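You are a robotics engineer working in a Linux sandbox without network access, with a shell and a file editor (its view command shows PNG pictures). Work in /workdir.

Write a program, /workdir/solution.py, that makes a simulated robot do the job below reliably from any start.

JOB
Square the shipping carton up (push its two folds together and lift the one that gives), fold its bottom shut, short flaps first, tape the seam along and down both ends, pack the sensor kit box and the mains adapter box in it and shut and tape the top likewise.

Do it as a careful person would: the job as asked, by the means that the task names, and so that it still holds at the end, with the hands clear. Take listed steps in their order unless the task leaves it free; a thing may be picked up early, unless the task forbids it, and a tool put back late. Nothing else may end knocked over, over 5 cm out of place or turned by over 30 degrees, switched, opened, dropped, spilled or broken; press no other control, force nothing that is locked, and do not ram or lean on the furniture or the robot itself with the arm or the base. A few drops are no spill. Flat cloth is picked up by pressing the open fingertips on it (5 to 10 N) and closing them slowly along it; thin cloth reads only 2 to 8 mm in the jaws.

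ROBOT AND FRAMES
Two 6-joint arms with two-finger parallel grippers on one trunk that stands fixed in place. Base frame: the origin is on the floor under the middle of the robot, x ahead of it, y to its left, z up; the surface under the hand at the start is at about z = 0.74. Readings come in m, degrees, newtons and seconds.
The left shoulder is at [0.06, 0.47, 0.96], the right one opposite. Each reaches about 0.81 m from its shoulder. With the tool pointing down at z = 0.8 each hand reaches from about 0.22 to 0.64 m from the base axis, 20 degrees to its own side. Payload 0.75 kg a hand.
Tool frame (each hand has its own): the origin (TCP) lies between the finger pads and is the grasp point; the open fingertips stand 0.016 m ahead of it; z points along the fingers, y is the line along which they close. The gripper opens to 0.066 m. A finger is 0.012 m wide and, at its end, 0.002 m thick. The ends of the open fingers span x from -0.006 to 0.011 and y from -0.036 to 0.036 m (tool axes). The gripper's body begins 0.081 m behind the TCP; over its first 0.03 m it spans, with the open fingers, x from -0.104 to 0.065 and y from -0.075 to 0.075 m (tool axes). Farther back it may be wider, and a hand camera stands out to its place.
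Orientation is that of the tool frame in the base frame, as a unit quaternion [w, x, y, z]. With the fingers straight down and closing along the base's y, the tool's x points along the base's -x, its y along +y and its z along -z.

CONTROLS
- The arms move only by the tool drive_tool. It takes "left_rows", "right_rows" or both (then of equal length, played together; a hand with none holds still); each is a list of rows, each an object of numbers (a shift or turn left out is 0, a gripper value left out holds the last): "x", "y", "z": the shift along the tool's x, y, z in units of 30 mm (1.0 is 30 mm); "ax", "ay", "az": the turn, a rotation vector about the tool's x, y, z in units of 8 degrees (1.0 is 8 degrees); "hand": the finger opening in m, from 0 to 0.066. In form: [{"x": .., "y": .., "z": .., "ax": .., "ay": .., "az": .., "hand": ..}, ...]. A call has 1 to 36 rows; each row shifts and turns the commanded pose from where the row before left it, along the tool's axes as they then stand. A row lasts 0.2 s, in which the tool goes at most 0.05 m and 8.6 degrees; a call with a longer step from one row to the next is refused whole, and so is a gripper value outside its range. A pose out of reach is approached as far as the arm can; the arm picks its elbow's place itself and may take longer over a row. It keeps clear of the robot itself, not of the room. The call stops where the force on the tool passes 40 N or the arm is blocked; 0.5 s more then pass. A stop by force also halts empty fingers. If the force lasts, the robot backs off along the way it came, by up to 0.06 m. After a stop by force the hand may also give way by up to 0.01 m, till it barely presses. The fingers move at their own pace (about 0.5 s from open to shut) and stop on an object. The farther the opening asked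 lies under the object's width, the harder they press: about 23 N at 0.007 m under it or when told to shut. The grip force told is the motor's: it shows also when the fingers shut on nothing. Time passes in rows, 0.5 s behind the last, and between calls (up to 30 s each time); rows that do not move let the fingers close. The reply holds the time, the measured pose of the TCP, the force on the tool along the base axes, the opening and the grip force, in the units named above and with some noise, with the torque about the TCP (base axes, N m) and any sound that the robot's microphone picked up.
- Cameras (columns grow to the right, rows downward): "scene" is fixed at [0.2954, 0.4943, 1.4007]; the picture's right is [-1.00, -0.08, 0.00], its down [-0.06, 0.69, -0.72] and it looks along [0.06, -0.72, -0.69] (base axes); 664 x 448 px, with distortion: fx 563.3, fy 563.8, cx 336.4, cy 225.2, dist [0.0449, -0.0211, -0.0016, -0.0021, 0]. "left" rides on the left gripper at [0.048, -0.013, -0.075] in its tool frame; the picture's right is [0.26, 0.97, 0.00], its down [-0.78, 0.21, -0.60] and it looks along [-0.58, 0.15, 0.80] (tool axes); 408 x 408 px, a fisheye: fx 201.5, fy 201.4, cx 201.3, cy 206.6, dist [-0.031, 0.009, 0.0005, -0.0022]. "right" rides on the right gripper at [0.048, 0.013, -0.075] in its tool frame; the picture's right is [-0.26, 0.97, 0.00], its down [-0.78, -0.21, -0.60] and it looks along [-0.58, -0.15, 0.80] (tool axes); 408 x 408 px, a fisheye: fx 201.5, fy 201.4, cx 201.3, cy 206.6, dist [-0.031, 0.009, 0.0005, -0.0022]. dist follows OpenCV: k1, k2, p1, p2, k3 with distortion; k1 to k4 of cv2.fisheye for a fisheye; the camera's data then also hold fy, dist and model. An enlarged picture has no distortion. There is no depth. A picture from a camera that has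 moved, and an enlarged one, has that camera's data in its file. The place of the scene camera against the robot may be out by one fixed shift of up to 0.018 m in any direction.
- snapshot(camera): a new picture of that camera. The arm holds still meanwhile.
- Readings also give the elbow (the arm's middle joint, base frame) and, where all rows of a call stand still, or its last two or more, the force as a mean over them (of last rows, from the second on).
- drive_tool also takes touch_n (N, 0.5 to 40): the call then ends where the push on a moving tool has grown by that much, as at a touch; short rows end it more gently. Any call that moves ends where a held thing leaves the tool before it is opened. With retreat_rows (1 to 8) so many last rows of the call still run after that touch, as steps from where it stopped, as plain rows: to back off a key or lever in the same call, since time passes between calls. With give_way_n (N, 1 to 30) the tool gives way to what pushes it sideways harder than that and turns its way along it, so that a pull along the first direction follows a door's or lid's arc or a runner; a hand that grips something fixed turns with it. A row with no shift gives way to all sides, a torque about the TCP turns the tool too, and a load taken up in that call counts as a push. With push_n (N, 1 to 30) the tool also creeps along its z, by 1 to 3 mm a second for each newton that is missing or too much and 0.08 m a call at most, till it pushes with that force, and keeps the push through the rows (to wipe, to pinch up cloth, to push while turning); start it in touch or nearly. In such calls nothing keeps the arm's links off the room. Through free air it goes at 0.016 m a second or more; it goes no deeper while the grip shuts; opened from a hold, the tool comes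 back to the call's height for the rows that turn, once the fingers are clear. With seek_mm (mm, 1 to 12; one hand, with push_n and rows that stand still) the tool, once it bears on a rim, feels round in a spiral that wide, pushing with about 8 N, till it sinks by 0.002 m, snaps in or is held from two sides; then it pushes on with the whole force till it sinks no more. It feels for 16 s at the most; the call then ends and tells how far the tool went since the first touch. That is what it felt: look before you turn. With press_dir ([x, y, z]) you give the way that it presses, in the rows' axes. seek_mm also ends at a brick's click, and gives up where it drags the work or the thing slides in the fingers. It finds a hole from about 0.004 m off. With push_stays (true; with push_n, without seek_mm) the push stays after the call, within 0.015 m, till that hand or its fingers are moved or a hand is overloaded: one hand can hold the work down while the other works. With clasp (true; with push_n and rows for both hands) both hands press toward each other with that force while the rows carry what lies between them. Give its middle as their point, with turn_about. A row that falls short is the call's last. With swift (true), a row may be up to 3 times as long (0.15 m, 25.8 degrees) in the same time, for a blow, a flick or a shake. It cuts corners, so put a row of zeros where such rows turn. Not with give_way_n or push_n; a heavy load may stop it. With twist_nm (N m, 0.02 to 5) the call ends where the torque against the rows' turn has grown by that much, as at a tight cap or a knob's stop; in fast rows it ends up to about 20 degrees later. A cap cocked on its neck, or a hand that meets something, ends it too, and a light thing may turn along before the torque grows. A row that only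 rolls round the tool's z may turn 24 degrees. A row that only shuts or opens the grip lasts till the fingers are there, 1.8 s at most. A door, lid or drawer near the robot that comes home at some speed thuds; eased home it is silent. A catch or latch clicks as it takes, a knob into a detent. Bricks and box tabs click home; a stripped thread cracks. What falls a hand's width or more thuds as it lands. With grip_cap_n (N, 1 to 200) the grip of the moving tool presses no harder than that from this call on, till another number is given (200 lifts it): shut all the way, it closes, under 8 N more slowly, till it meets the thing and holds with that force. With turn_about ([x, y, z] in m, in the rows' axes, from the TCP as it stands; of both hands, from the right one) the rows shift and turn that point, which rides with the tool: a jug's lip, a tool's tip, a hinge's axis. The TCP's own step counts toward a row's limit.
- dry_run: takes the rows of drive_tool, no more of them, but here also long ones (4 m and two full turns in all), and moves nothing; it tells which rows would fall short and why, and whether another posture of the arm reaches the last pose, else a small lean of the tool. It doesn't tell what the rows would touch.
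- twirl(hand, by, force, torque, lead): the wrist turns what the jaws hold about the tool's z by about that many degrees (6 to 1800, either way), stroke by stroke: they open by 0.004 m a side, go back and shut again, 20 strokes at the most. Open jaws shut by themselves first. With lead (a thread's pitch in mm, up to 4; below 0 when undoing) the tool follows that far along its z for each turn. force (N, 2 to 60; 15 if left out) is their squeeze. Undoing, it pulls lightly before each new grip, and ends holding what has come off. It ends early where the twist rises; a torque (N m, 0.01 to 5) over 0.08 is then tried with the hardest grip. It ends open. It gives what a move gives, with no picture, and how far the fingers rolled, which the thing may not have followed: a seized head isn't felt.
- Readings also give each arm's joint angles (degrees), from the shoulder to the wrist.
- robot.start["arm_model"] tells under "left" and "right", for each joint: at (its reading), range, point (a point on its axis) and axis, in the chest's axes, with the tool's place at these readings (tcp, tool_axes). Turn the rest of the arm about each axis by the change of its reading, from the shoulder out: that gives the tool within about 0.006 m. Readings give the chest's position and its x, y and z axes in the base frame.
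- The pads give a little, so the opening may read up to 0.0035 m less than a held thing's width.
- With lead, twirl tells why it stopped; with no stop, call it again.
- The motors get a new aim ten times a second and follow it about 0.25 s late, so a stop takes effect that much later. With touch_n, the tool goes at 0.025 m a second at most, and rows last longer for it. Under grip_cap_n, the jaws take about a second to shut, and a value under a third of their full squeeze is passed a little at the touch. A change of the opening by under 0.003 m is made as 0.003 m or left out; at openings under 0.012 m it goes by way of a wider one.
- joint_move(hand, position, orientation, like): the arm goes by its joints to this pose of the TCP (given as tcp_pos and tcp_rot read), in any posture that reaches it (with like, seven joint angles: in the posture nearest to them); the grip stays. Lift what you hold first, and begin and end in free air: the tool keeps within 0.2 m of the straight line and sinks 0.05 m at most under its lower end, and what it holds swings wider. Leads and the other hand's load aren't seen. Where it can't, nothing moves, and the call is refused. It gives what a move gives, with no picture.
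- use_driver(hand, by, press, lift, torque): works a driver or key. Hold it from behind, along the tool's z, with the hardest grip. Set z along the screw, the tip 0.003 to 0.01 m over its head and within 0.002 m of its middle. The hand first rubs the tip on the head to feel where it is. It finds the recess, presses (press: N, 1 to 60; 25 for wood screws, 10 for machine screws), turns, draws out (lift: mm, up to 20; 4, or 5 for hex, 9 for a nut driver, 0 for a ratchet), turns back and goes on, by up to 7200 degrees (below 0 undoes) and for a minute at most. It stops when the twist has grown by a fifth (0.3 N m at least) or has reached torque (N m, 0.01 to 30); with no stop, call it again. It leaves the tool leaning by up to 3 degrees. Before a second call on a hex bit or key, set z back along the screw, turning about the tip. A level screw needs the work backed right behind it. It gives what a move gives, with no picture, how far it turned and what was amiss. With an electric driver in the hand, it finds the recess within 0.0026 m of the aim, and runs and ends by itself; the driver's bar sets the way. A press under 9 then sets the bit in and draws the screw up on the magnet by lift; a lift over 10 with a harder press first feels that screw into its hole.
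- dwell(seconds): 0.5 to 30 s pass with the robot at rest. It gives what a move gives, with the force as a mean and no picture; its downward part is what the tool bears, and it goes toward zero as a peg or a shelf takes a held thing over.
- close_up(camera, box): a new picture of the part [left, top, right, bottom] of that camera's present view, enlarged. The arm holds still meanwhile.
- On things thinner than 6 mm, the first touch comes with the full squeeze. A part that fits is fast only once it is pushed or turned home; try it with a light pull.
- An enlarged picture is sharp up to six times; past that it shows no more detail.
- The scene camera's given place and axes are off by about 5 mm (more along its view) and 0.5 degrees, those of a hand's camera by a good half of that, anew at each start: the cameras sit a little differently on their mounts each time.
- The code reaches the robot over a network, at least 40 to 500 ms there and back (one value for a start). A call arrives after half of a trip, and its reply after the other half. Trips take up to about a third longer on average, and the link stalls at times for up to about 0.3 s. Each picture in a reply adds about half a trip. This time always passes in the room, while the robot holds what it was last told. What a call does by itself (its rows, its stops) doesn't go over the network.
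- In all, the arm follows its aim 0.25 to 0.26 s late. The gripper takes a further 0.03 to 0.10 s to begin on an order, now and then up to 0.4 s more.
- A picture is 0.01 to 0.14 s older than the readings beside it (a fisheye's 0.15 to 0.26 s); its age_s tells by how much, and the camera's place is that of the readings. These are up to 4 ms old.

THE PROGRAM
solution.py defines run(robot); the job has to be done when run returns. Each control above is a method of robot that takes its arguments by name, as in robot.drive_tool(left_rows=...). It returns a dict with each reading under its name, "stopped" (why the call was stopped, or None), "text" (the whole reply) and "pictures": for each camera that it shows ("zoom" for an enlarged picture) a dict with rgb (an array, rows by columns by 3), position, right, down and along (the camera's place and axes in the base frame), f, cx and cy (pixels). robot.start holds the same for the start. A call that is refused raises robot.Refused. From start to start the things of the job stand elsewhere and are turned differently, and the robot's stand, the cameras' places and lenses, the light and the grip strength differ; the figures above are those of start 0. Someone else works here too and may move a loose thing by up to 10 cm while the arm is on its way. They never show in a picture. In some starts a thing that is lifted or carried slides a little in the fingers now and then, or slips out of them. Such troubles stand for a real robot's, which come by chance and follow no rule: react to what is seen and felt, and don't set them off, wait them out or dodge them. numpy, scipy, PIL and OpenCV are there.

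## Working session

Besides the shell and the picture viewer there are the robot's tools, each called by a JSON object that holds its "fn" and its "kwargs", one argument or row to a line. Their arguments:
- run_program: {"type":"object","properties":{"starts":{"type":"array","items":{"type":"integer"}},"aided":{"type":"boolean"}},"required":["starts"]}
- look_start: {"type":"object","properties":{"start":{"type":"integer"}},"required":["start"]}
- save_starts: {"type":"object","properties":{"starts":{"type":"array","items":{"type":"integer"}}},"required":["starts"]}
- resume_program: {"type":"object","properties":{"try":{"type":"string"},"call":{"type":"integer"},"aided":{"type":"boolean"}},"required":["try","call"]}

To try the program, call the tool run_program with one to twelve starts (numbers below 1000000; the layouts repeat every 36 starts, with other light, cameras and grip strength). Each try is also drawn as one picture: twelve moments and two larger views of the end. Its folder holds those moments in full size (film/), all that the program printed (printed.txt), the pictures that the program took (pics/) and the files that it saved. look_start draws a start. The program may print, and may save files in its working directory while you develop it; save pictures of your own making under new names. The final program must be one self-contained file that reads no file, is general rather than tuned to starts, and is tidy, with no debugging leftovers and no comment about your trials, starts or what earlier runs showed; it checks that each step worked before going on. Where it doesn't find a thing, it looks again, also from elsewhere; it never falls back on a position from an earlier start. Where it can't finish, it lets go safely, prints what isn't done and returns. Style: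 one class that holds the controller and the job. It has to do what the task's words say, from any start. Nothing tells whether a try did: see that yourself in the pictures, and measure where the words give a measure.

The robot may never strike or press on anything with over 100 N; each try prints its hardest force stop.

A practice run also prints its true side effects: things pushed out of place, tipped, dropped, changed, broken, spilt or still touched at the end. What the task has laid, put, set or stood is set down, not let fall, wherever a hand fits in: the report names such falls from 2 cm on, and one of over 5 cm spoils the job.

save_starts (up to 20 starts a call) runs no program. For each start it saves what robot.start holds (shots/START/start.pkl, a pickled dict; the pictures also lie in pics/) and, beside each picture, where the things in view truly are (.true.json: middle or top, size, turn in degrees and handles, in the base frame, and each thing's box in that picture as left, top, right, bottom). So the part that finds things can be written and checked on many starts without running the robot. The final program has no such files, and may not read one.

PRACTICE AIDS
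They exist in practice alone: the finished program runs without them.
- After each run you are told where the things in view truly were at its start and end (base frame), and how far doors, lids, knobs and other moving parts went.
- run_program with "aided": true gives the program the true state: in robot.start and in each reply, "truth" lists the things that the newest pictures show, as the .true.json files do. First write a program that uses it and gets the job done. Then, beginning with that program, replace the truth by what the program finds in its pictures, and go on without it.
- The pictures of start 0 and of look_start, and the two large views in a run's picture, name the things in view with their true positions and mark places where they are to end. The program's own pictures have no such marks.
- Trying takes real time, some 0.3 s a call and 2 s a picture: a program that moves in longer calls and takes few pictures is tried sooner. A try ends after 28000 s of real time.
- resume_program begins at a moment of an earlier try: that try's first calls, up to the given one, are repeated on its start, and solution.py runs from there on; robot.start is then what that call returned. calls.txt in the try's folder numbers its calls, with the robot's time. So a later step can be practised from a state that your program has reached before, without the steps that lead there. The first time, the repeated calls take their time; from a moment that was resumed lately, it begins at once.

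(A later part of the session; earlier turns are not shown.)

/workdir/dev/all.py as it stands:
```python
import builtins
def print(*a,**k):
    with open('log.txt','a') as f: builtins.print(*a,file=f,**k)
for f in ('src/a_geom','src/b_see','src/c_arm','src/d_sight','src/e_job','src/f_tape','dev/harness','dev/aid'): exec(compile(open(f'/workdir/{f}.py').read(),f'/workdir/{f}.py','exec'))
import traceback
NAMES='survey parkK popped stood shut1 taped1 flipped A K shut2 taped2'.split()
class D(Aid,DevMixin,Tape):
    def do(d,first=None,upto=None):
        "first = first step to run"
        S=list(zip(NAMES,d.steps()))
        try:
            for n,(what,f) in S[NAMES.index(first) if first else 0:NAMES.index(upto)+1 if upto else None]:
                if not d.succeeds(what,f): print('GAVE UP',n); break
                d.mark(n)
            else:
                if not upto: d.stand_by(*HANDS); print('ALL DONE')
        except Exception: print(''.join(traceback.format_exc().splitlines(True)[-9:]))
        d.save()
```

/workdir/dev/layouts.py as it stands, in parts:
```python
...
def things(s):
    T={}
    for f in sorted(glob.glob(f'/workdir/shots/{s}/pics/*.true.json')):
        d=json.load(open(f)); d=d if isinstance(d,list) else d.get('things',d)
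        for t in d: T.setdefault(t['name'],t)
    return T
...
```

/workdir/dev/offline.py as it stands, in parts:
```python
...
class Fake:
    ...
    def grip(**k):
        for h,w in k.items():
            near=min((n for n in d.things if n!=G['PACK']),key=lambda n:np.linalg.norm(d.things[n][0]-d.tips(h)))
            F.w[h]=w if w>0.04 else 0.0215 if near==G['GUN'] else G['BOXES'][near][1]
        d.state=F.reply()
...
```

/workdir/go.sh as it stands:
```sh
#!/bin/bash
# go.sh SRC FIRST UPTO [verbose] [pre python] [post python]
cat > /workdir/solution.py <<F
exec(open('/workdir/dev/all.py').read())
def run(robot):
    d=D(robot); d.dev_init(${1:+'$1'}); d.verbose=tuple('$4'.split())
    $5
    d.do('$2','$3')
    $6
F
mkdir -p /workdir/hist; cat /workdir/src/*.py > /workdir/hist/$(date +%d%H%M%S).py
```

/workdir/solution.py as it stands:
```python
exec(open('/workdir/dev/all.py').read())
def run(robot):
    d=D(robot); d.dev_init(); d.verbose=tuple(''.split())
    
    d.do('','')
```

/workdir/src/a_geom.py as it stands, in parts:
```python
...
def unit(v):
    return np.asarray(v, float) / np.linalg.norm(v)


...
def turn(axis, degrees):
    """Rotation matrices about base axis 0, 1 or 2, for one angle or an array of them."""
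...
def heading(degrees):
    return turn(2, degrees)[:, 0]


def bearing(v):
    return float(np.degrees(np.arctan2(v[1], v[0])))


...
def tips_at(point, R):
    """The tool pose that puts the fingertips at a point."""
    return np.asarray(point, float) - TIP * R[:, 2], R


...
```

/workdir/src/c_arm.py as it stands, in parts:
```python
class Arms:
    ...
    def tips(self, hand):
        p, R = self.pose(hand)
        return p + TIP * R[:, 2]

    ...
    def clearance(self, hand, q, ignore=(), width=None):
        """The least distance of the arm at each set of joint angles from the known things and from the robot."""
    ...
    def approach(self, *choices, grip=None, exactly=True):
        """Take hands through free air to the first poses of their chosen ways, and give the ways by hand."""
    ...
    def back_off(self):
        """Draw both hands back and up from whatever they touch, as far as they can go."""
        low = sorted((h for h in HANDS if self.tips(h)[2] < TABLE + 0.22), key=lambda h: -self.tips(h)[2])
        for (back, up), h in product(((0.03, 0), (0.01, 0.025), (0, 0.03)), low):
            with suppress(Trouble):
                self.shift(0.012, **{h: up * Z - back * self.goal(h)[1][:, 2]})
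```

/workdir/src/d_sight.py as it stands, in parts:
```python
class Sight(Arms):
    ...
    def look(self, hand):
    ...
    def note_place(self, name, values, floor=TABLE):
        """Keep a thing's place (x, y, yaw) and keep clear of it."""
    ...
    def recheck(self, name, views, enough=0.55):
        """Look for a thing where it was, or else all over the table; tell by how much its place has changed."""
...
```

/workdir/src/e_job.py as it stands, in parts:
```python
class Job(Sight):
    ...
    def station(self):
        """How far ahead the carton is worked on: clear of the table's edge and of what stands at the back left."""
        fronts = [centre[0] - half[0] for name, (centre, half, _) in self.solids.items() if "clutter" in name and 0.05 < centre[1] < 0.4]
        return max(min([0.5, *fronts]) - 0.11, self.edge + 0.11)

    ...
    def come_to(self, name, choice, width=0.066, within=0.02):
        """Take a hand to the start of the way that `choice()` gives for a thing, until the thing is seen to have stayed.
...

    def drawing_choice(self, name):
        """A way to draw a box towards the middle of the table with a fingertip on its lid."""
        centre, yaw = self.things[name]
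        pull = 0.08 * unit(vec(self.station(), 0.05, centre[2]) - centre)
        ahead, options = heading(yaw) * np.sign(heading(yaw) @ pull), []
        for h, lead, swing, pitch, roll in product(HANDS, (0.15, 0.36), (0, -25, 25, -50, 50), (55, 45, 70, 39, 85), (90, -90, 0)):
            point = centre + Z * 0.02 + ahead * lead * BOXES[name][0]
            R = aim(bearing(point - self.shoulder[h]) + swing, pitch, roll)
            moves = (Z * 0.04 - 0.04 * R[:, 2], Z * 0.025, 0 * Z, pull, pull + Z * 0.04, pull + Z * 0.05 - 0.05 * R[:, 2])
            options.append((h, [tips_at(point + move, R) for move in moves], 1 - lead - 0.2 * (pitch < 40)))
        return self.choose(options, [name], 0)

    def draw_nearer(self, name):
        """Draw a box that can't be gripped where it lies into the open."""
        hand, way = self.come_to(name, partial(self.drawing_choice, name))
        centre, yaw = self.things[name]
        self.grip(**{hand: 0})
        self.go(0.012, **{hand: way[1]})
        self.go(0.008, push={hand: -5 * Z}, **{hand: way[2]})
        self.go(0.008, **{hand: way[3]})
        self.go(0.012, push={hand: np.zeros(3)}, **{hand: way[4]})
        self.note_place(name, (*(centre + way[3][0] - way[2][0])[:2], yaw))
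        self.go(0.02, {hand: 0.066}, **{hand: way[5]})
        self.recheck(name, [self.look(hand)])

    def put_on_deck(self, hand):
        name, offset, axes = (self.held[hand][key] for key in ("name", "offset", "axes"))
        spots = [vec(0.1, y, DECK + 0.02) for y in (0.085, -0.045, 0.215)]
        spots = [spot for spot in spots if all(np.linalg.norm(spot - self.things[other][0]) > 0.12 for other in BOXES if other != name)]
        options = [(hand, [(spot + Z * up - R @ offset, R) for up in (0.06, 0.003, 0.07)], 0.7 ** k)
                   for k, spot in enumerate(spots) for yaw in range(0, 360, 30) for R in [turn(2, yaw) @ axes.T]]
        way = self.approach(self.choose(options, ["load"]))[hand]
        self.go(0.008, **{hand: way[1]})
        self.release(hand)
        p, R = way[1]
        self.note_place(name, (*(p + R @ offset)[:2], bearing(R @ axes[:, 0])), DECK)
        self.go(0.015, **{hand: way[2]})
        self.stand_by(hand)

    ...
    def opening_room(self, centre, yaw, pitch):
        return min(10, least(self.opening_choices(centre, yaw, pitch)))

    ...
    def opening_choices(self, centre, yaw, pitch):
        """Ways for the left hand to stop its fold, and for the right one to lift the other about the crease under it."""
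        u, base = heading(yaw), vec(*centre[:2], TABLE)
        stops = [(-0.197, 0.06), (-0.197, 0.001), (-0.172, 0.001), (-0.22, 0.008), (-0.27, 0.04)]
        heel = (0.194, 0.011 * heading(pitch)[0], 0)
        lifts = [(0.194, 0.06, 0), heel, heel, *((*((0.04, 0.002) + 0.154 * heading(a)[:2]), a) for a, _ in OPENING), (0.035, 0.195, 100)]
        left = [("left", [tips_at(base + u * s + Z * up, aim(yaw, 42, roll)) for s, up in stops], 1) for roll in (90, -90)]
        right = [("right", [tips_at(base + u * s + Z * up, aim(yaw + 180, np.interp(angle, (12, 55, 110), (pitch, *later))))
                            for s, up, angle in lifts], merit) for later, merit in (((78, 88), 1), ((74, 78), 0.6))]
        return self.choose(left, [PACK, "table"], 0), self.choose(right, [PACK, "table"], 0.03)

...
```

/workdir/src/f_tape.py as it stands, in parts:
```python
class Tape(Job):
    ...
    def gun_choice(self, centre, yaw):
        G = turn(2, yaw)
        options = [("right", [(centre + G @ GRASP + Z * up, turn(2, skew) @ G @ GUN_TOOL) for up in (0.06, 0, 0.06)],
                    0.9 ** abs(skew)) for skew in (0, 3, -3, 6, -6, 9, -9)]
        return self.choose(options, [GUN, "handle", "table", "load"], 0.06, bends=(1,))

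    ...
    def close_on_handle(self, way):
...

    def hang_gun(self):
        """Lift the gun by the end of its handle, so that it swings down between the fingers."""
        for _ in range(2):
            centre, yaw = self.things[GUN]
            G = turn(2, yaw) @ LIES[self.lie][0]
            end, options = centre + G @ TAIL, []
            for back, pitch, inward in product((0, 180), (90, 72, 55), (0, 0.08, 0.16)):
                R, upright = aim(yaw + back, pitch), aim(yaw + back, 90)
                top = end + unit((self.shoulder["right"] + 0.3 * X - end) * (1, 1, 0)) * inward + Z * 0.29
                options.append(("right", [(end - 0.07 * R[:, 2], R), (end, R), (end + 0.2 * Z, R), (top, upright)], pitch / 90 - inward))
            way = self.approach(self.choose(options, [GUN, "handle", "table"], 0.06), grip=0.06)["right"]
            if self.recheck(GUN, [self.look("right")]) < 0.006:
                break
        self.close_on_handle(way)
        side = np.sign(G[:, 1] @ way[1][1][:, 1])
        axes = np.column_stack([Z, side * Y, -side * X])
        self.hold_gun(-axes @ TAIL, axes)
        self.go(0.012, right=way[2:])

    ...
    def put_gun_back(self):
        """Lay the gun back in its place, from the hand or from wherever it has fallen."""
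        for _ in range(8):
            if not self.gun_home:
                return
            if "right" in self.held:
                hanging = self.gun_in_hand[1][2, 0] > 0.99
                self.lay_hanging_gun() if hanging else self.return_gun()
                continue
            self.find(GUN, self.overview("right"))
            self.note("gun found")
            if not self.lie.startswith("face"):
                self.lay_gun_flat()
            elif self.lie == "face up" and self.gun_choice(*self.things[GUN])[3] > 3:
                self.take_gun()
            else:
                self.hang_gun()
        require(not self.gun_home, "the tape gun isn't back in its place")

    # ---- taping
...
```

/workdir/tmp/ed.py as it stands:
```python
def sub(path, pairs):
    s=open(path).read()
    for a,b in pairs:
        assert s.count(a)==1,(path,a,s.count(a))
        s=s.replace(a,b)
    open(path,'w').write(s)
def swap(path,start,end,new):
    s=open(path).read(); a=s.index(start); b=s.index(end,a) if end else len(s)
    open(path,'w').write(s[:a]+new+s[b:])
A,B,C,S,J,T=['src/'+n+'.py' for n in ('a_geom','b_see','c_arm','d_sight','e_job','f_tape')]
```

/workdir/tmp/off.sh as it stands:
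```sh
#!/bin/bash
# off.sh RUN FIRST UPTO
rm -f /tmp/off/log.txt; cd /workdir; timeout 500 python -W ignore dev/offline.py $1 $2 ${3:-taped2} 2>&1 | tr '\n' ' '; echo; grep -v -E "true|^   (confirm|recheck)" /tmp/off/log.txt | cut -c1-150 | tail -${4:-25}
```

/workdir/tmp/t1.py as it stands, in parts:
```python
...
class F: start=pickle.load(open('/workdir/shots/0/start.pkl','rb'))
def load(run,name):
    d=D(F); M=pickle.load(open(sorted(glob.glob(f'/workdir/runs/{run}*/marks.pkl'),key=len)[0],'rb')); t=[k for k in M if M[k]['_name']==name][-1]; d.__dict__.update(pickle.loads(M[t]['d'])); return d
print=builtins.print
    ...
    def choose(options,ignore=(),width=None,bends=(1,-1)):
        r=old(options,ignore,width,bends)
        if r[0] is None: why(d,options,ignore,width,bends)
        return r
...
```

View /workdir/tmp/m.png

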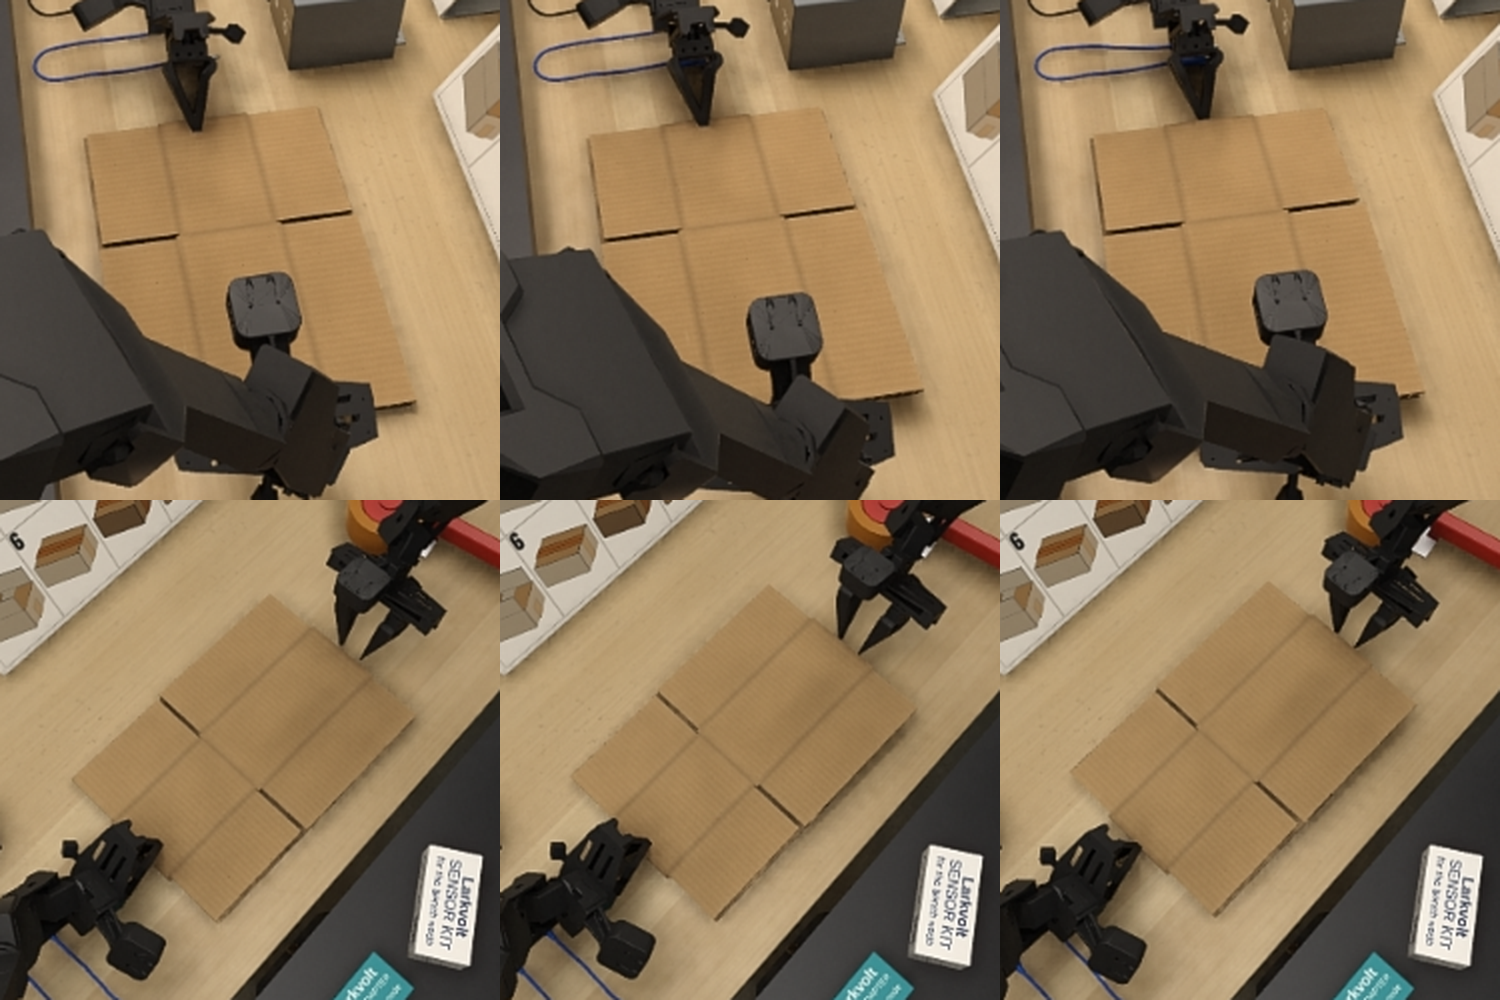

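```bash
cd /workdir; cat > tmp/e.py <<'E'
from ed import *
swap(J,'    def drawing_choice(self, name):','    def put_on_deck(self, hand):','''    def drawing_choice(self, name):
        """A way for a fingertip to draw a box by its lid towards the middle, or the gun by its roll towards its place."""
        centre, yaw = self.things[name]
        if name == GUN:
            tops = [(centre + turn(2, yaw) @ LIES[self.lie][0] @ ROLL + Z * 0.029, 1)]
            pull = 0.1 * unit((self.gun_home[0] + 0.05 * X - tops[0][0]) * (1, 1, 0))
        else:
            pull = 0.08 * unit(vec(self.station(), 0.05, centre[2]) - centre)
            ahead = heading(yaw) * np.sign(heading(yaw) @ pull) * BOXES[name][0]
            tops = [(centre + Z * 0.02 + ahead * lead, 1 - lead) for lead in (0.15, 0.36)]
        options = []
        for h, (point, merit), swing, pitch, roll in product(HANDS, tops, (0, -25, 25, -50, 50), (55, 45, 70, 39, 85), (90, -90, 0)):
            R = aim(bearing(point - self.shoulder[h]) + swing, pitch, roll)
            moves = (Z * 0.04 - 0.04 * R[:, 2], Z * 0.025, 0 * Z, pull, pull + Z * 0.04, pull + Z * 0.05 - 0.05 * R[:, 2])
            options.append((h, [tips_at(point + move, R) for move in moves], merit - 0.2 * (pitch < 40)))
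        return self.choose(options, [name, "handle"], 0)

    def draw_nearer(self, name):
        """Draw a thing that can't be gripped where it lies into the open."""
        hand, way = self.come_to(name, partial(self.drawing_choice, name))
        centre, yaw = self.things[name]
        self.grip(**{hand: 0})
        self.go(0.012, **{hand: way[1]})
        self.go(0.008, push={hand: -Z * (9 if name == GUN else 5)}, **{hand: way[2]})
        self.go(0.008, **{hand: way[3]})
        self.go(0.012, push={hand: np.zeros(3)}, **{hand: way[4]})
        self.note_place(name, (*(centre + way[3][0] - way[2][0])[:2], yaw))
        self.go(0.02, {hand: 0.066}, **{hand: way[5]})
        self.recheck(name, [self.look(hand)])

''')
sub(J,[('aim(yaw, 42, roll)','aim(yaw, 46.5, roll)')])
swap(T,'    def hang_gun(self):','        self.close_on_handle(way)\n        side','''    def hanging_choice(self):
        centre, yaw = self.things[GUN]
        end, options = centre + heading(yaw) * TAIL[0], []
        for back, pitch, inward in product((0, 180), (90, 72, 55), (0, 0.08, 0.16)):
            R, upright = aim(yaw + back, pitch), aim(yaw + back, 90)
            move = unit((self.shoulder["right"] + 0.3 * X - end) * (1, 1, 0)) * inward
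            way = [(end - 0.07 * R[:, 2], R), (end, R), (end + move / 3 + 0.2 * Z, R), (end + move + 0.29 * Z, upright)]
            options.append(("right", way, pitch / 90 - inward))
        return self.choose(options, [GUN, "handle", "table"], 0.06)

    def hang_gun(self):
        """Lift the gun by the end of its handle, so that it swings down between the fingers."""
        for _ in range(2):
            G = turn(2, self.things[GUN][1]) @ LIES[self.lie][0]
            way = self.approach(self.hanging_choice(), grip=0.06)["right"]
            if self.recheck(GUN, [self.look("right")]) < 0.006:
                break
''')
sub(T,[('''            else:
                self.hang_gun()
''','''            elif self.hanging_choice()[3] > 1:
                self.hang_gun()
            else:
                self.draw_nearer(GUN)
'''),('for _ in range(8):\n            if not self.gun_home','for _ in range(10):\n            if not self.gun_home')])
E
PYTHONPATH=tmp python tmp/e.py; grep -n "^LIES" -A3 src/*.py; ./go.sh "" "" "" ; cat > tmp/t21.py <<'E'
exec(open('/workdir/tmp/t1.py').read())
d=load('118_start18','carried')
d.gun_home=d.things[GUN]
for x,y,yaw in [(0.659,-0.593,93),(0.57,-0.61,93),(0.5,-0.7,60),(0.6,-0.4,-90),(0.62,-0.5,180),(0.55,-0.35,-60),(0.3,-0.4,-100),(0.25,-0.3,-20),(0.55,-0.66,120),(0.62,-0.3,-130)]:
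    d.note_place(GUN,(x,y,yaw)); t=time.time()
    print((x,y,yaw),[round(c[3],1) for c in (d.gun_choice(*d.things[GUN]),d.hanging_choice(),d.drawing_choice(GUN))],round(time.time()-t,1))
for s in (17,22,23,24,25,26,27,28,29,31):
    d=load(f'118_start{s}','lined'); print(s,[round(d.opening_choices(*d.things[PACK],p)[0][3],1) for p in (58,)],[round(d.opening_room(*d.things[PACK],p),1) for p in (58,54,61)])
E
python tmp/t21.py 2>&1 | cut -c1-250 | tail -40
```

```text
src/a_geom.py:149:LIES = {"face up": (np.eye(3), 0.029), "face down": (turn(0, 180), 0.029),
src/a_geom.py-150-        "on its roll": (turn(1, -21) @ turn(0, -90), 0.033), "on its roller": (turn(1, -7) @ turn(0, 90), 0.018)}
src/a_geom.py-151-# Opening the flat carton: the angle of its short walls, and the push along them (N).
src/a_geom.py-152-OPENING = [(11, 6), (11, 9), (11, 12), (25, 11), (40, 9), (55, 7), (72, 6), (92, 6), (108, 6), (124, 5), (108, 5), (92, 4)]
<string>:5: DeprecationWarning: Pickle, copy, and deepcopy support will be removed from itertools in Python 3.14.
(0.659, -0.593, 93) [0, 0, np.float64(11.9)] 0.5
(0.57, -0.61, 93) [np.float64(8.3), np.float64(10.9), np.float64(11.9)] 0.4
(0.5, -0.7, 60) [0, 0, np.float64(11.9)] 0.6
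(0.6, -0.4, -90) [np.float64(7.2), np.float64(7.9), np.float64(11.9)] 0.6
(0.62, -0.5, 180) [0, np.float64(0.9), np.float64(11.9)] 0.5
(0.55, -0.35, -60) [np.float64(11.7), np.float64(11.5), np.float64(11.9)] 0.4
(0.3, -0.4, -100) [np.float64(11.8), np.float64(11.9), np.float64(11.9)] 0.5
(0.25, -0.3, -20) [0, np.float64(9.5), np.float64(11.9)] 0.5
(0.55, -0.66, 120) [0, np.float64(6.1), np.float64(11.9)] 0.6
(0.62, -0.3, -130) [0, 0, np.float64(11.9)] 0.6
17 [np.float64(11.8)] [10, 10, 10]
22 [np.float64(11.6)] [10, 10, 10]
23 [np.float64(12.0)] [10, 10, 10]
24 [np.float64(11.8)] [10, 10, 10]
25 [np.float64(12.0)] [10, 10, 10]
26 [np.float64(11.7)] [10, 10, 10]
27 [np.float64(11.8)] [np.float64(7.9), np.float64(7.9), np.float64(7.9)]
28 [np.float64(11.7)] [10, 10, 10]
29 [np.float64(11.8)] [10, 10, 10]
31 [np.float64(11.6)] [10, 10, 10]
```

```bash
cd /workdir; cat > tmp/e.py <<'E'
from ed import *
sub(C,[('''        low = sorted((h for h in HANDS if self.tips(h)[2] < TABLE + 0.22), key=lambda h: -self.tips(h)[2])
        for (back, up), h in product(((0.03, 0), (0.01, 0.025), (0, 0.03)), low):
''','''        close = [h for h in HANDS if self.tips(h)[2] < TABLE + 0.22 or self.clearance(h, self.target[h]) < 0.025]
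        for (back, up), h in product(((0.03, 0), (0.01, 0.025), (0, 0.03)), sorted(close, key=lambda h: -self.tips(h)[2])):
''')])
E
PYTHONPATH=tmp python tmp/e.py; ./go.sh "" "" ""; for r in 118_start31 118_start27 118_start30; do tmp/off.sh $r flipped:A shut2 2 2>&1 | cut -c1-200 | tail -12; done; ./go.sh "" "" "" "steer" "globals()['ATTEMPTS']=4"
```

```text
mark A 780 mark K 821 mark near 885 mark shut2 921 
   let up near 59 2
   let up far 61 -3
mark A 778 mark K 820 mark near 882 mark shut2 920 
   let up near 60 1
   let up far 61 -4
mark A 775 mark K 822 mark near 885 mark shut2 924 
   let up near 60 2
   let up far 61 -4
```

{"fn": "run_program", "kwargs": {
  "starts": [36,37,38,39,40,41,42,43,44,45,46,47],
  "aided": true
}}

```text
start 36: the program ran to its end; ended at 420 s after 215 calls; force stops 1, the hardest at 40 N; side effects: rg blue lead b was pushed out of place; pk node is still touched; pk adapter is still touched; picture: runs/121_start36/film.png
truly, at the start (base frame, m): shipping carton middle [0.322, -0.133, 0.742], turned -80.0 degrees; sensor kit box middle [0.477, 0.026, 0.76], turned 50.0 degrees; shipping carton inside top [0.278, -0.141, 0.818], turned -80.0 degrees; mains adapter box middle [0.329, 0.071, 0.76], turned -134.0 degrees; blue patch plug middle [0.422, 0.148, 0.746], turned -90.0 degrees; blue patch lead middle [0.313, 0.172, 0.743]; blue patch plug middle [0.422, 0.196, 0.746], turned -90.0 degrees; shipping carton left top flap middle [0.401, -0.089, 0.748], turned to 0.0 degrees (shut 90.0, open 0.0); shipping carton left wall middle [0.317, -0.104, 0.748], turned to 2.0 degrees (shut 90.0, open 0.0); shipping carton back top flap middle [0.435, -0.266, 0.751], turned to 0.0 degrees (shut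 90.0, open 0.0); shipping carton back wall middle [0.348, -0.281, 0.751], turned to 178.0 degrees (shut 90.0, open 0.0); black patch plug middle [0.422, 0.252, 0.746], turned -90.0 degrees; shipping carton front top flap middle [0.41, -0.118, 0.742], turned to 0.0 degrees (shut 90.0, open 0.0); black patch lead middle [0.313, 0.276, 0.743]; shipping carton left bottom flap middle [0.233, -0.118, 0.748], turned to 0.0 degrees (shut 90.0, open 0.0); shipping carton back bottom flap middle [0.26, -0.296, 0.751], turned to 0.0 degrees (shut 90.0, open 0.0)
truly, at the end (base frame, m): shipping carton middle [0.385, -0.022, 0.749], turned -88.0 degrees; sensor kit box middle [0.105, -0.049, 0.853], turned 60.0 degrees; shipping carton inside top [0.341, -0.027, 0.826], turned -88.0 degrees; mains adapter box middle [0.097, 0.085, 0.853], turned -180.0 degrees; blue patch plug middle [0.424, 0.194, 0.746], turned -87.0 degrees; blue patch lead middle [0.313, 0.142, 0.743]; blue patch plug middle [0.413, 0.062, 0.746], turned -109.0 degrees; shipping carton right wall middle [0.391, -0.202, 0.743], turned to 2.0 degrees (shut 90.0, open 0.0); shipping carton back wall middle [0.39, -0.172, 0.751], turned to 178.0 degrees (shut 90.0, open 0.0); shipping carton right bottom flap middle [0.306, -0.205, 0.743], turned to 0.8 degrees (shut 90.0, open 0.0); shipping carton left wall middle [0.384, 0.008, 0.757], turned to 2.0 degrees (shut 90.0, open 0.0); black patch lead middle [0.313, 0.276, 0.743]; shipping carton right top flap middle [0.476, -0.199, 0.743], turned to 0.2 degrees (shut 90.0, open 0.0); shipping carton back bottom flap middle [0.301, -0.175, 0.751], turned to -0.5 degrees (shut 90.0, open 0.0); shipping carton left top flap middle [0.469, 0.011, 0.757], turned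 to -0.0 degrees (shut 90.0, open 0.0); shipping carton back top flap middle [0.479, -0.169, 0.751], turned to 0.2 degrees (shut 90.0, open 0.0)
truly, parts that move: shipping carton left top flap turns from 90 (shut) to 0 (open) degrees: 0 at the start, 0 to 0.2 on the way, -0 at the end; shipping carton left wall turns from 90 (shut) to 0 (open) degrees: 2 at the start, 2 to 11.1 on the way, 2 at the end; shipping carton back top flap turns from 90 (shut) to 0 (open) degrees: 0 at the start, 0 to 0.2 on the way, 0.2 at the end; shipping carton back wall turns from 90 (shut) to 0 (open) degrees: 178 at the start, 168.9 to 178 on the way, 178 at the end; shipping carton front top flap turns from 90 (shut) to 0 (open) degrees: 0 at the start, 0 to 0.7 on the way, 0.2 at the end; shipping carton left bottom flap turns from 90 (shut) to 0 (open) degrees: 0 at the start, 0 to 0 on the way, 0 at the end; shipping carton back bottom flap turns from 90 (shut) to 0 (open) degrees: 0 at the start, -0.7 to 0.1 on the way, -0.5 at the end; shipping carton front bottom flap turns from 90 (shut) to 0 (open) degrees: 0 at the start, 0 to 0.3 on the way, 0.2 at the end

start 37: the program ran to its end; ended at 1177 s after 581 calls; force stops 0; side effects: none; picture: runs/121_start37/film.png
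truly, at the start (base frame, m): shipping carton middle [0.401, -0.129, 0.742], turned -115.0 degrees; sensor kit box middle [0.577, 0.056, 0.76], turned 149.0 degrees; shipping carton inside top [0.36, -0.11, 0.818], turned -115.0 degrees; mains adapter box middle [0.334, 0.047, 0.76], turned 2.0 degrees; burnt power module middle [0.341, 0.84, 0.749], turned -84.0 degrees; shipping carton back wall middle [0.337, -0.265, 0.751], turned to 178.0 degrees (shut 90.0, open 0.0); shipping carton back top flap middle [0.417, -0.302, 0.751], turned to 0.0 degrees (shut 90.0, open 0.0); green patch plug middle [0.422, 0.454, 0.746], turned -90.0 degrees; long thumb nut middle [0.34, 0.956, 0.797], turned -90.0 degrees; shipping carton back bottom flap middle [0.256, -0.227, 0.751], turned to 0.0 degrees (shut 90.0, open 0.0); shipping carton left wall middle [0.414, -0.102, 0.748], turned to 2.0 degrees (shut 90.0, open 0.0); green patch lead middle [0.313, 0.43, 0.743]; shipping carton front top flap middle [0.481, -0.167, 0.742], turned to 0.0 degrees (shut 90.0, open 0.0); shipping carton left top flap middle [0.49, -0.138, 0.748], turned to 0.0 degrees (shut 90.0, open 0.0); shipping carton front bottom flap middle [0.32, -0.091, 0.742], turned to 0.0 degrees (shut 90.0, open 0.0); shipping carton left bottom flap middle [0.337, -0.065, 0.748], turned to 0.0 degrees (shut 90.0, open 0.0)
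truly, at the end (base frame, m): shipping carton middle [0.447, -0.107, 0.792], turned -56.0 degrees; shipping carton back top flap middle [0.355, -0.177, 0.843], turned to 90.0 degrees (shut 90.0, open 0.0); shipping carton right top flap middle [0.423, -0.21, 0.839], turned to 90.0 degrees (shut 90.0, open 0.0); shipping carton back wall middle [0.323, -0.198, 0.792], turned to 92.5 degrees (shut 90.0, open 0.0); black patch lead middle [0.313, 0.326, 0.743]; black patch plug middle [0.422, 0.35, 0.746], turned -90.0 degrees; shipping carton front top flap middle [0.415, -0.128, 0.843], turned to 90.3 degrees (shut 90.0, open 0.0); black patch plug middle [0.422, 0.302, 0.746], turned -90.0 degrees; blue patch lead middle [0.313, 0.222, 0.743]; shipping carton left top flap middle [0.347, -0.094, 0.829], turned to 104.8 degrees (shut 90.0, open 0.0); blue patch plug middle [0.422, 0.246, 0.746], turned -90.0 degrees; red tape gun middle [0.48, -0.444, 0.769], turned 22.0 degrees; blue patch plug middle [0.422, 0.198, 0.746], turned -90.0 degrees; shipping carton left wall middle [0.325, -0.064, 0.792], turned to 87.5 degrees (shut 90.0, open 0.0)
truly, parts that move: shipping carton back wall turns from 90 (shut) to 0 (open) degrees: 178 at the start, 47.3 to 178 on the way, 92.5 at the end; shipping carton back top flap turns from 90 (shut) to 0 (open) degrees: 0 at the start, -63.4 to 90.8 on the way, 90 at the end; shipping carton back bottom flap turns from 90 (shut) to 0 (open) degrees: 0 at the start, -1.4 to 90.4 on the way, 90 at the end; shipping carton left wall turns from 90 (shut) to 0 (open) degrees: 2 at the start, 2 to 132.7 on the way, 87.5 at the end; shipping carton front top flap turns from 90 (shut) to 0 (open) degrees: 0 at the start, -69.4 to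 90.4 on the way, 90.3 at the end; shipping carton left top flap turns from 90 (shut) to 0 (open) degrees: 0 at the start, 0 to 172 on the way, 104.8 at the end; shipping carton front bottom flap turns from 90 (shut) to 0 (open) degrees: 0 at the start, -1.4 to 90.4 on the way, 90 at the end; shipping carton left bottom flap turns from 90 (shut) to 0 (open) degrees: 0 at the start, 0 to 172 on the way, 89.7 at the end

start 38: the program ran to its end; ended at 1409 s after 769 calls; force stops 0; side effects: none; picture: runs/121_start38/film.png
truly, at the start (base frame, m): shipping carton middle [0.431, -0.063, 0.742], turned -93.0 degrees; sensor kit box middle [0.597, 0.17, 0.76], turned -23.0 degrees; shipping carton inside top [0.387, -0.061, 0.818], turned -93.0 degrees; mains adapter box middle [0.41, 0.118, 0.76], turned -165.0 degrees; shipping carton left bottom flap middle [0.348, -0.029, 0.748], turned to 0.0 degrees (shut 90.0, open 0.0); shipping carton front bottom flap middle [0.343, -0.059, 0.742], turned to 0.0 degrees (shut 90.0, open 0.0); burnt power module middle [0.341, 0.89, 0.749], turned -84.0 degrees; shipping carton back bottom flap middle [0.336, -0.209, 0.751], turned to 0.0 degrees (shut 90.0, open 0.0); shipping carton left wall middle [0.433, -0.033, 0.748], turned to 2.0 degrees (shut 90.0, open 0.0); shipping carton back wall middle [0.425, -0.213, 0.751], turned to 178.0 degrees (shut 90.0, open 0.0); long thumb nut middle [0.34, 1.006, 0.797], turned -90.0 degrees; green patch plug middle [0.422, 0.504, 0.746], turned -90.0 degrees; green patch lead middle [0.313, 0.48, 0.743]; shipping carton left top flap middle [0.517, -0.037, 0.748], turned to 0.0 degrees (shut 90.0, open 0.0); shipping carton front top flap middle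 [0.52, -0.067, 0.742], turned to 0.0 degrees (shut 90.0, open 0.0); shipping carton back top flap middle [0.514, -0.217, 0.751], turned to 0.0 degrees (shut 90.0, open 0.0)
truly, at the end (base frame, m): shipping carton middle [0.428, -0.058, 0.792], turned -41.0 degrees; sensor kit box middle [0.38, -0.118, 0.763], turned 49.0 degrees; mains adapter box middle [0.43, -0.161, 0.767], turned -131.0 degrees; shipping carton left top flap middle [0.328, -0.071, 0.83], turned to 103.6 degrees (shut 90.0, open 0.0); shipping carton back top flap middle [0.352, -0.155, 0.866], turned to 52.5 degrees (shut 90.0, open 0.0); shipping carton front top flap middle [0.414, -0.074, 0.875], turned to 33.9 degrees (shut 90.0, open 0.0); shipping carton left wall middle [0.299, -0.048, 0.792], turned to 87.4 degrees (shut 90.0, open 0.0); shipping carton right top flap middle [0.431, -0.164, 0.84], turned to 88.8 degrees (shut 90.0, open 0.0); shipping carton back wall middle [0.332, -0.178, 0.792], turned to 92.6 degrees (shut 90.0, open 0.0); shipping carton right wall middle [0.46, -0.188, 0.792], turned to 87.4 degrees (shut 90.0, open 0.0); red tape gun middle [0.441, -0.462, 0.769], turned 13.0 degrees; shipping carton front bottom flap middle [0.403, -0.086, 0.742], turned to 90.0 degrees (shut 90.0, open 0.0); shipping carton right bottom flap middle [0.431, -0.164, 0.745], turned to 89.7 degrees (shut 90.0, open 0.0); carton leaflet middle [0.757, -0.213, 0.873], turned -80.0 degrees; blue patch lead middle [0.313, 0.272, 0.743]; blue patch plug middle [0.422, 0.248, 0.746], turned -90.0 degrees
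truly, parts that move: shipping carton left bottom flap turns from 90 (shut) to 0 (open) degrees: 0 at the start, 0 to 172 on the way, 89.7 at the end; shipping carton front bottom flap turns from 90 (shut) to 0 (open) degrees: 0 at the start, -1.5 to 90.5 on the way, 90 at the end; shipping carton back bottom flap turns from 90 (shut) to 0 (open) degrees: 0 at the start, -1.5 to 90.4 on the way, 90 at the end; shipping carton left wall turns from 90 (shut) to 0 (open) degrees: 2 at the start, 2 to 127.4 on the way, 87.4 at the end; shipping carton back wall turns from 90 (shut) to 0 (open) degrees: 178 at the start, 52.6 to 178 on the way, 92.6 at the end; shipping carton left top flap turns from 90 (shut) to 0 (open) degrees: 0 at the start, 0 to 172 on the way, 103.6 at the end; shipping carton front top flap turns from 90 (shut) to 0 (open) degrees: 0 at the start, -66.5 to 75.5 on the way, 33.9 at the end; shipping carton back top flap turns from 90 (shut) to 0 (open) degrees: 0 at the start, -65.1 to 90.8 on the way, 52.5 at the end

start 39: the program ran to its end; ended at 1090 s after 607 calls; force stops 0; side effects: none; picture: runs/121_start39/film.png
truly, at the start (base frame, m): shipping carton middle [0.315, -0.06, 0.742], turned -62.0 degrees; sensor kit box middle [0.423, 0.162, 0.76], turned -7.0 degrees; shipping carton inside top [0.276, -0.08, 0.818], turned -62.0 degrees; mains adapter box middle [0.566, 0.133, 0.76], turned -2.0 degrees; shipping carton left wall middle [0.301, -0.033, 0.748], turned to 2.0 degrees (shut 90.0, open 0.0); shipping carton back wall middle [0.385, -0.192, 0.751], turned to 178.0 degrees (shut 90.0, open 0.0); shipping carton front bottom flap middle [0.237, -0.101, 0.742], turned to 0.0 degrees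 (shut 90.0, open 0.0); shipping carton left bottom flap middle [0.226, -0.072, 0.748], turned to 0.0 degrees (shut 90.0, open 0.0); shipping carton back bottom flap middle [0.307, -0.234, 0.751], turned to 0.0 degrees (shut 90.0, open 0.0); shipping carton front top flap middle [0.394, -0.018, 0.742], turned to 0.0 degrees (shut 90.0, open 0.0); shipping carton left top flap middle [0.376, 0.007, 0.748], turned to 0.0 degrees (shut 90.0, open 0.0); shipping carton back top flap middle [0.464, -0.151, 0.751], turned to 0.0 degrees (shut 90.0, open 0.0); blue patch plug middle [0.422, 0.248, 0.746], turned -90.0 degrees; blue patch lead middle [0.313, 0.272, 0.743]; blue patch plug middle [0.422, 0.296, 0.746], turned -90.0 degrees; black patch plug middle [0.422, 0.352, 0.746], turned -90.0 degrees
truly, at the end (base frame, m): shipping carton middle [0.47, -0.109, 0.792], turned -55.0 degrees; shipping carton back top flap middle [0.379, -0.18, 0.843], turned to 90.0 degrees (shut 90.0, open 0.0); shipping carton right top flap middle [0.447, -0.213, 0.839], turned to 90.0 degrees (shut 90.0, open 0.0); shipping carton back wall middle [0.347, -0.202, 0.792], turned to 92.4 degrees (shut 90.0, open 0.0); blue patch lead middle [0.313, 0.272, 0.743]; shipping carton right wall middle [0.47, -0.243, 0.792], turned to 87.6 degrees (shut 90.0, open 0.0); blue patch plug middle [0.422, 0.296, 0.746], turned -90.0 degrees; shipping carton front top flap middle [0.439, -0.131, 0.843], turned to 90.3 degrees (shut 90.0, open 0.0); blue patch plug middle [0.422, 0.248, 0.746], turned -90.0 degrees; shipping carton left top flap middle [0.37, -0.097, 0.829], turned to 104.7 degrees (shut 90.0, open 0.0); red tape gun middle [0.451, -0.49, 0.769], turned 16.0 degrees; shipping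 carton left wall middle [0.348, -0.068, 0.792], turned to 87.6 degrees (shut 90.0, open 0.0); fuse pack middle [0.269, -0.672, 0.757], turned 178.0 degrees
truly, parts that move: shipping carton left wall turns from 90 (shut) to 0 (open) degrees: 2 at the start, 2 to 126.8 on the way, 87.6 at the end; shipping carton back wall turns from 90 (shut) to 0 (open) degrees: 178 at the start, 53.2 to 178 on the way, 92.4 at the end; shipping carton front bottom flap turns from 90 (shut) to 0 (open) degrees: 0 at the start, -1.5 to 90.4 on the way, 90 at the end; shipping carton left bottom flap turns from 90 (shut) to 0 (open) degrees: 0 at the start, 0 to 172 on the way, 89.7 at the end; shipping carton back bottom flap turns from 90 (shut) to 0 (open) degrees: 0 at the start, -1.5 to 90.4 on the way, 90 at the end; shipping carton front top flap turns from 90 (shut) to 0 (open) degrees: 0 at the start, -70.6 to 90.3 on the way, 90.3 at the end; shipping carton left top flap turns from 90 (shut) to 0 (open) degrees: 0 at the start, 0 to 172 on the way, 104.7 at the end; shipping carton back top flap turns from 90 (shut) to 0 (open) degrees: 0 at the start, -66.2 to 90.8 on the way, 90 at the end

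start 40: the program ran to its end; ended at 1080 s after 592 calls; force stops 0; side effects: none; picture: runs/121_start40/film.png
truly, at the start (base frame, m): shipping carton middle [0.423, -0.112, 0.742], turned -53.0 degrees; sensor kit box middle [0.372, 0.152, 0.76], turned 2.0 degrees; shipping carton inside top [0.387, -0.138, 0.818], turned -53.0 degrees; mains adapter box middle [0.318, 0.075, 0.76], turned 9.0 degrees; shipping carton left bottom flap middle [0.337, -0.138, 0.748], turned to 0.0 degrees (shut 90.0, open 0.0); shipping carton front bottom flap middle [0.352, -0.165, 0.742], turned to 0.0 degrees (shut 90.0, open 0.0); shipping carton left wall middle [0.405, -0.087, 0.748], turned to 2.0 degrees (shut 90.0, open 0.0); shipping carton back bottom flap middle [0.441, -0.285, 0.751], turned to 0.0 degrees (shut 90.0, open 0.0); shipping carton back wall middle [0.512, -0.232, 0.751], turned to 178.0 degrees (shut 90.0, open 0.0); shipping carton left top flap middle [0.473, -0.037, 0.748], turned to 0.0 degrees (shut 90.0, open 0.0); blue patch lead middle [0.363, 0.222, 0.743]; shipping carton front top flap middle [0.494, -0.059, 0.742], turned to 0.0 degrees (shut 90.0, open 0.0); blue patch plug middle [0.472, 0.198, 0.746], turned -90.0 degrees; shipping carton back top flap middle [0.584, -0.179, 0.751], turned to 0.0 degrees (shut 90.0, open 0.0); blue patch plug middle [0.472, 0.246, 0.746], turned -90.0 degrees; black patch lead middle [0.363, 0.326, 0.743]
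truly, at the end (base frame, m): shipping carton middle [0.446, -0.107, 0.792], turned -54.0 degrees; shipping carton back top flap middle [0.357, -0.181, 0.843], turned to 90.0 degrees (shut 90.0, open 0.0); shipping carton right top flap middle [0.426, -0.212, 0.839], turned to 90.0 degrees (shut 90.0, open 0.0); shipping carton back wall middle [0.326, -0.203, 0.792], turned to 92.5 degrees (shut 90.0, open 0.0); black patch lead middle [0.363, 0.326, 0.743]; shipping carton front top flap middle [0.416, -0.13, 0.843], turned to 90.3 degrees (shut 90.0, open 0.0); blue patch lead middle [0.363, 0.222, 0.743]; shipping carton left top flap middle [0.346, -0.098, 0.829], turned to 104.8 degrees (shut 90.0, open 0.0); black patch plug middle [0.472, 0.35, 0.746], turned -90.0 degrees; black patch plug middle [0.472, 0.302, 0.746], turned -90.0 degrees; blue patch plug middle [0.472, 0.246, 0.746], turned -90.0 degrees; blue patch plug middle [0.472, 0.198, 0.746], turned -90.0 degrees; red tape gun middle [0.503, -0.498, 0.769], turned 15.0 degrees; shipping carton left wall middle [0.323, -0.069, 0.792], turned to 87.5 degrees (shut 90.0, open 0.0)
truly, parts that move: shipping carton left bottom flap turns from 90 (shut) to 0 (open) degrees: 0 at the start, 0 to 172 on the way, 89.7 at the end; shipping carton front bottom flap turns from 90 (shut) to 0 (open) degrees: 0 at the start, -1.5 to 90.4 on the way, 90 at the end; shipping carton left wall turns from 90 (shut) to 0 (open) degrees: 2 at the start, 2 to 125.6 on the way, 87.5 at the end; shipping carton back bottom flap turns from 90 (shut) to 0 (open) degrees: 0 at the start, -1.5 to 90.5 on the way, 90 at the end; shipping carton back wall turns from 90 (shut) to 0 (open) degrees: 178 at the start, 54.4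 to 178 on the way, 92.5 at the end; shipping carton left top flap turns from 90 (shut) to 0 (open) degrees: 0 at the start, 0 to 172 on the way, 104.8 at the end; shipping carton front top flap turns from 90 (shut) to 0 (open) degrees: 0 at the start, -70.8 to 90.3 on the way, 90.3 at the end; shipping carton back top flap turns from 90 (shut) to 0 (open) degrees: 0 at the start, -62.1 to 90.8 on the way, 90 at the end

start 41: the program ran to its end; ended at 1604 s after 898 calls; force stops 0; side effects: none; picture: runs/121_start41/film.png
truly, at the start (base frame, m): shipping carton middle [0.488, -0.084, 0.742], turned -76.0 degrees; sensor kit box middle [0.598, 0.155, 0.76], turned 5.0 degrees; shipping carton inside top [0.445, -0.095, 0.818], turned -76.0 degrees; mains adapter box middle [0.33, 0.155, 0.76], turned 144.0 degrees; blue patch lead middle [0.363, 0.272, 0.743]; blue patch plug middle [0.472, 0.248, 0.746], turned -90.0 degrees; blue patch plug middle [0.472, 0.296, 0.746], turned -90.0 degrees; black patch plug middle [0.472, 0.352, 0.746], turned -90.0 degrees; black patch lead middle [0.363, 0.376, 0.743]; black patch plug middle [0.472, 0.4, 0.746], turned -90.0 degrees; shipping carton left bottom flap middle [0.399, -0.075, 0.748], turned to 0.0 degrees (shut 90.0, open 0.0); shipping carton front bottom flap middle [0.402, -0.106, 0.742], turned to 0.0 degrees (shut 90.0, open 0.0); shipping carton left wall middle [0.481, -0.055, 0.748], turned to 2.0 degrees (shut 90.0, open 0.0); shipping carton back bottom flap middle [0.439, -0.251, 0.751], turned to 0.0 degrees (shut 90.0, open 0.0); shipping carton left top flap middle [0.563, -0.034, 0.748], turned to 0.0 degrees (shut 90.0, open 0.0); green patch plug middle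 [0.472, 0.456, 0.746], turned -90.0 degrees
truly, at the end (base frame, m): shipping carton middle [0.455, -0.12, 0.792], turned -56.0 degrees; shipping carton back top flap middle [0.363, -0.19, 0.843], turned to 90.1 degrees (shut 90.0, open 0.0); shipping carton right top flap middle [0.43, -0.224, 0.839], turned to 90.0 degrees (shut 90.0, open 0.0); shipping carton back wall middle [0.331, -0.212, 0.792], turned to 92.4 degrees (shut 90.0, open 0.0); shipping carton right wall middle [0.453, -0.255, 0.792], turned to 87.6 degrees (shut 90.0, open 0.0); blue patch lead middle [0.363, 0.272, 0.743]; shipping carton front top flap middle [0.423, -0.142, 0.843], turned to 90.3 degrees (shut 90.0, open 0.0); green patch lead middle [0.363, 0.48, 0.743]; shipping carton left top flap middle [0.355, -0.108, 0.829], turned to 104.7 degrees (shut 90.0, open 0.0); black patch plug middle [0.472, 0.4, 0.746], turned -90.0 degrees; blue patch plug middle [0.472, 0.296, 0.746], turned -90.0 degrees; green patch plug middle [0.472, 0.456, 0.746], turned -90.0 degrees; blue patch plug middle [0.472, 0.248, 0.746], turned -90.0 degrees; green patch plug middle [0.472, 0.504, 0.746], turned -90.0 degrees; shipping carton left wall middle [0.333, -0.078, 0.792], turned to 87.6 degrees (shut 90.0, open 0.0); red tape gun middle [0.523, -0.472, 0.769], turned -16.0 degrees
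truly, parts that move: shipping carton left bottom flap turns from 90 (shut) to 0 (open) degrees: 0 at the start, 0 to 172 on the way, 89.7 at the end; shipping carton front bottom flap turns from 90 (shut) to 0 (open) degrees: 0 at the start, -1.5 to 90.4 on the way, 90 at the end; shipping carton left wall turns from 90 (shut) to 0 (open) degrees: 2 at the start, 2 to 129.3 on the way, 87.6 at the end; shipping carton back bottom flap turns from 90 (shut) to 0 (open) degrees: 0 at the start, -1.5 to 90.5 on the way, 90 at the end; shipping carton left top flap turns from 90 (shut) to 0 (open) degrees: 0 at the start, 0 to 172 on the way, 104.7 at the end; shipping carton right bottom flap turns from 90 (shut) to 0 (open) degrees: -0 at the start, -0 to 172 on the way, 89.7 at the end; shipping carton back wall turns from 90 (shut) to 0 (open) degrees: 178 at the start, 50.7 to 178 on the way, 92.4 at the end; shipping carton right wall turns from 90 (shut) to 0 (open) degrees: 2 at the start, 2 to 129.3 on the way, 87.6 at the end

start 42: the program ran to its end; ended at 1240 s after 616 calls; force stops 0; side effects: none; picture: runs/121_start42/film.png
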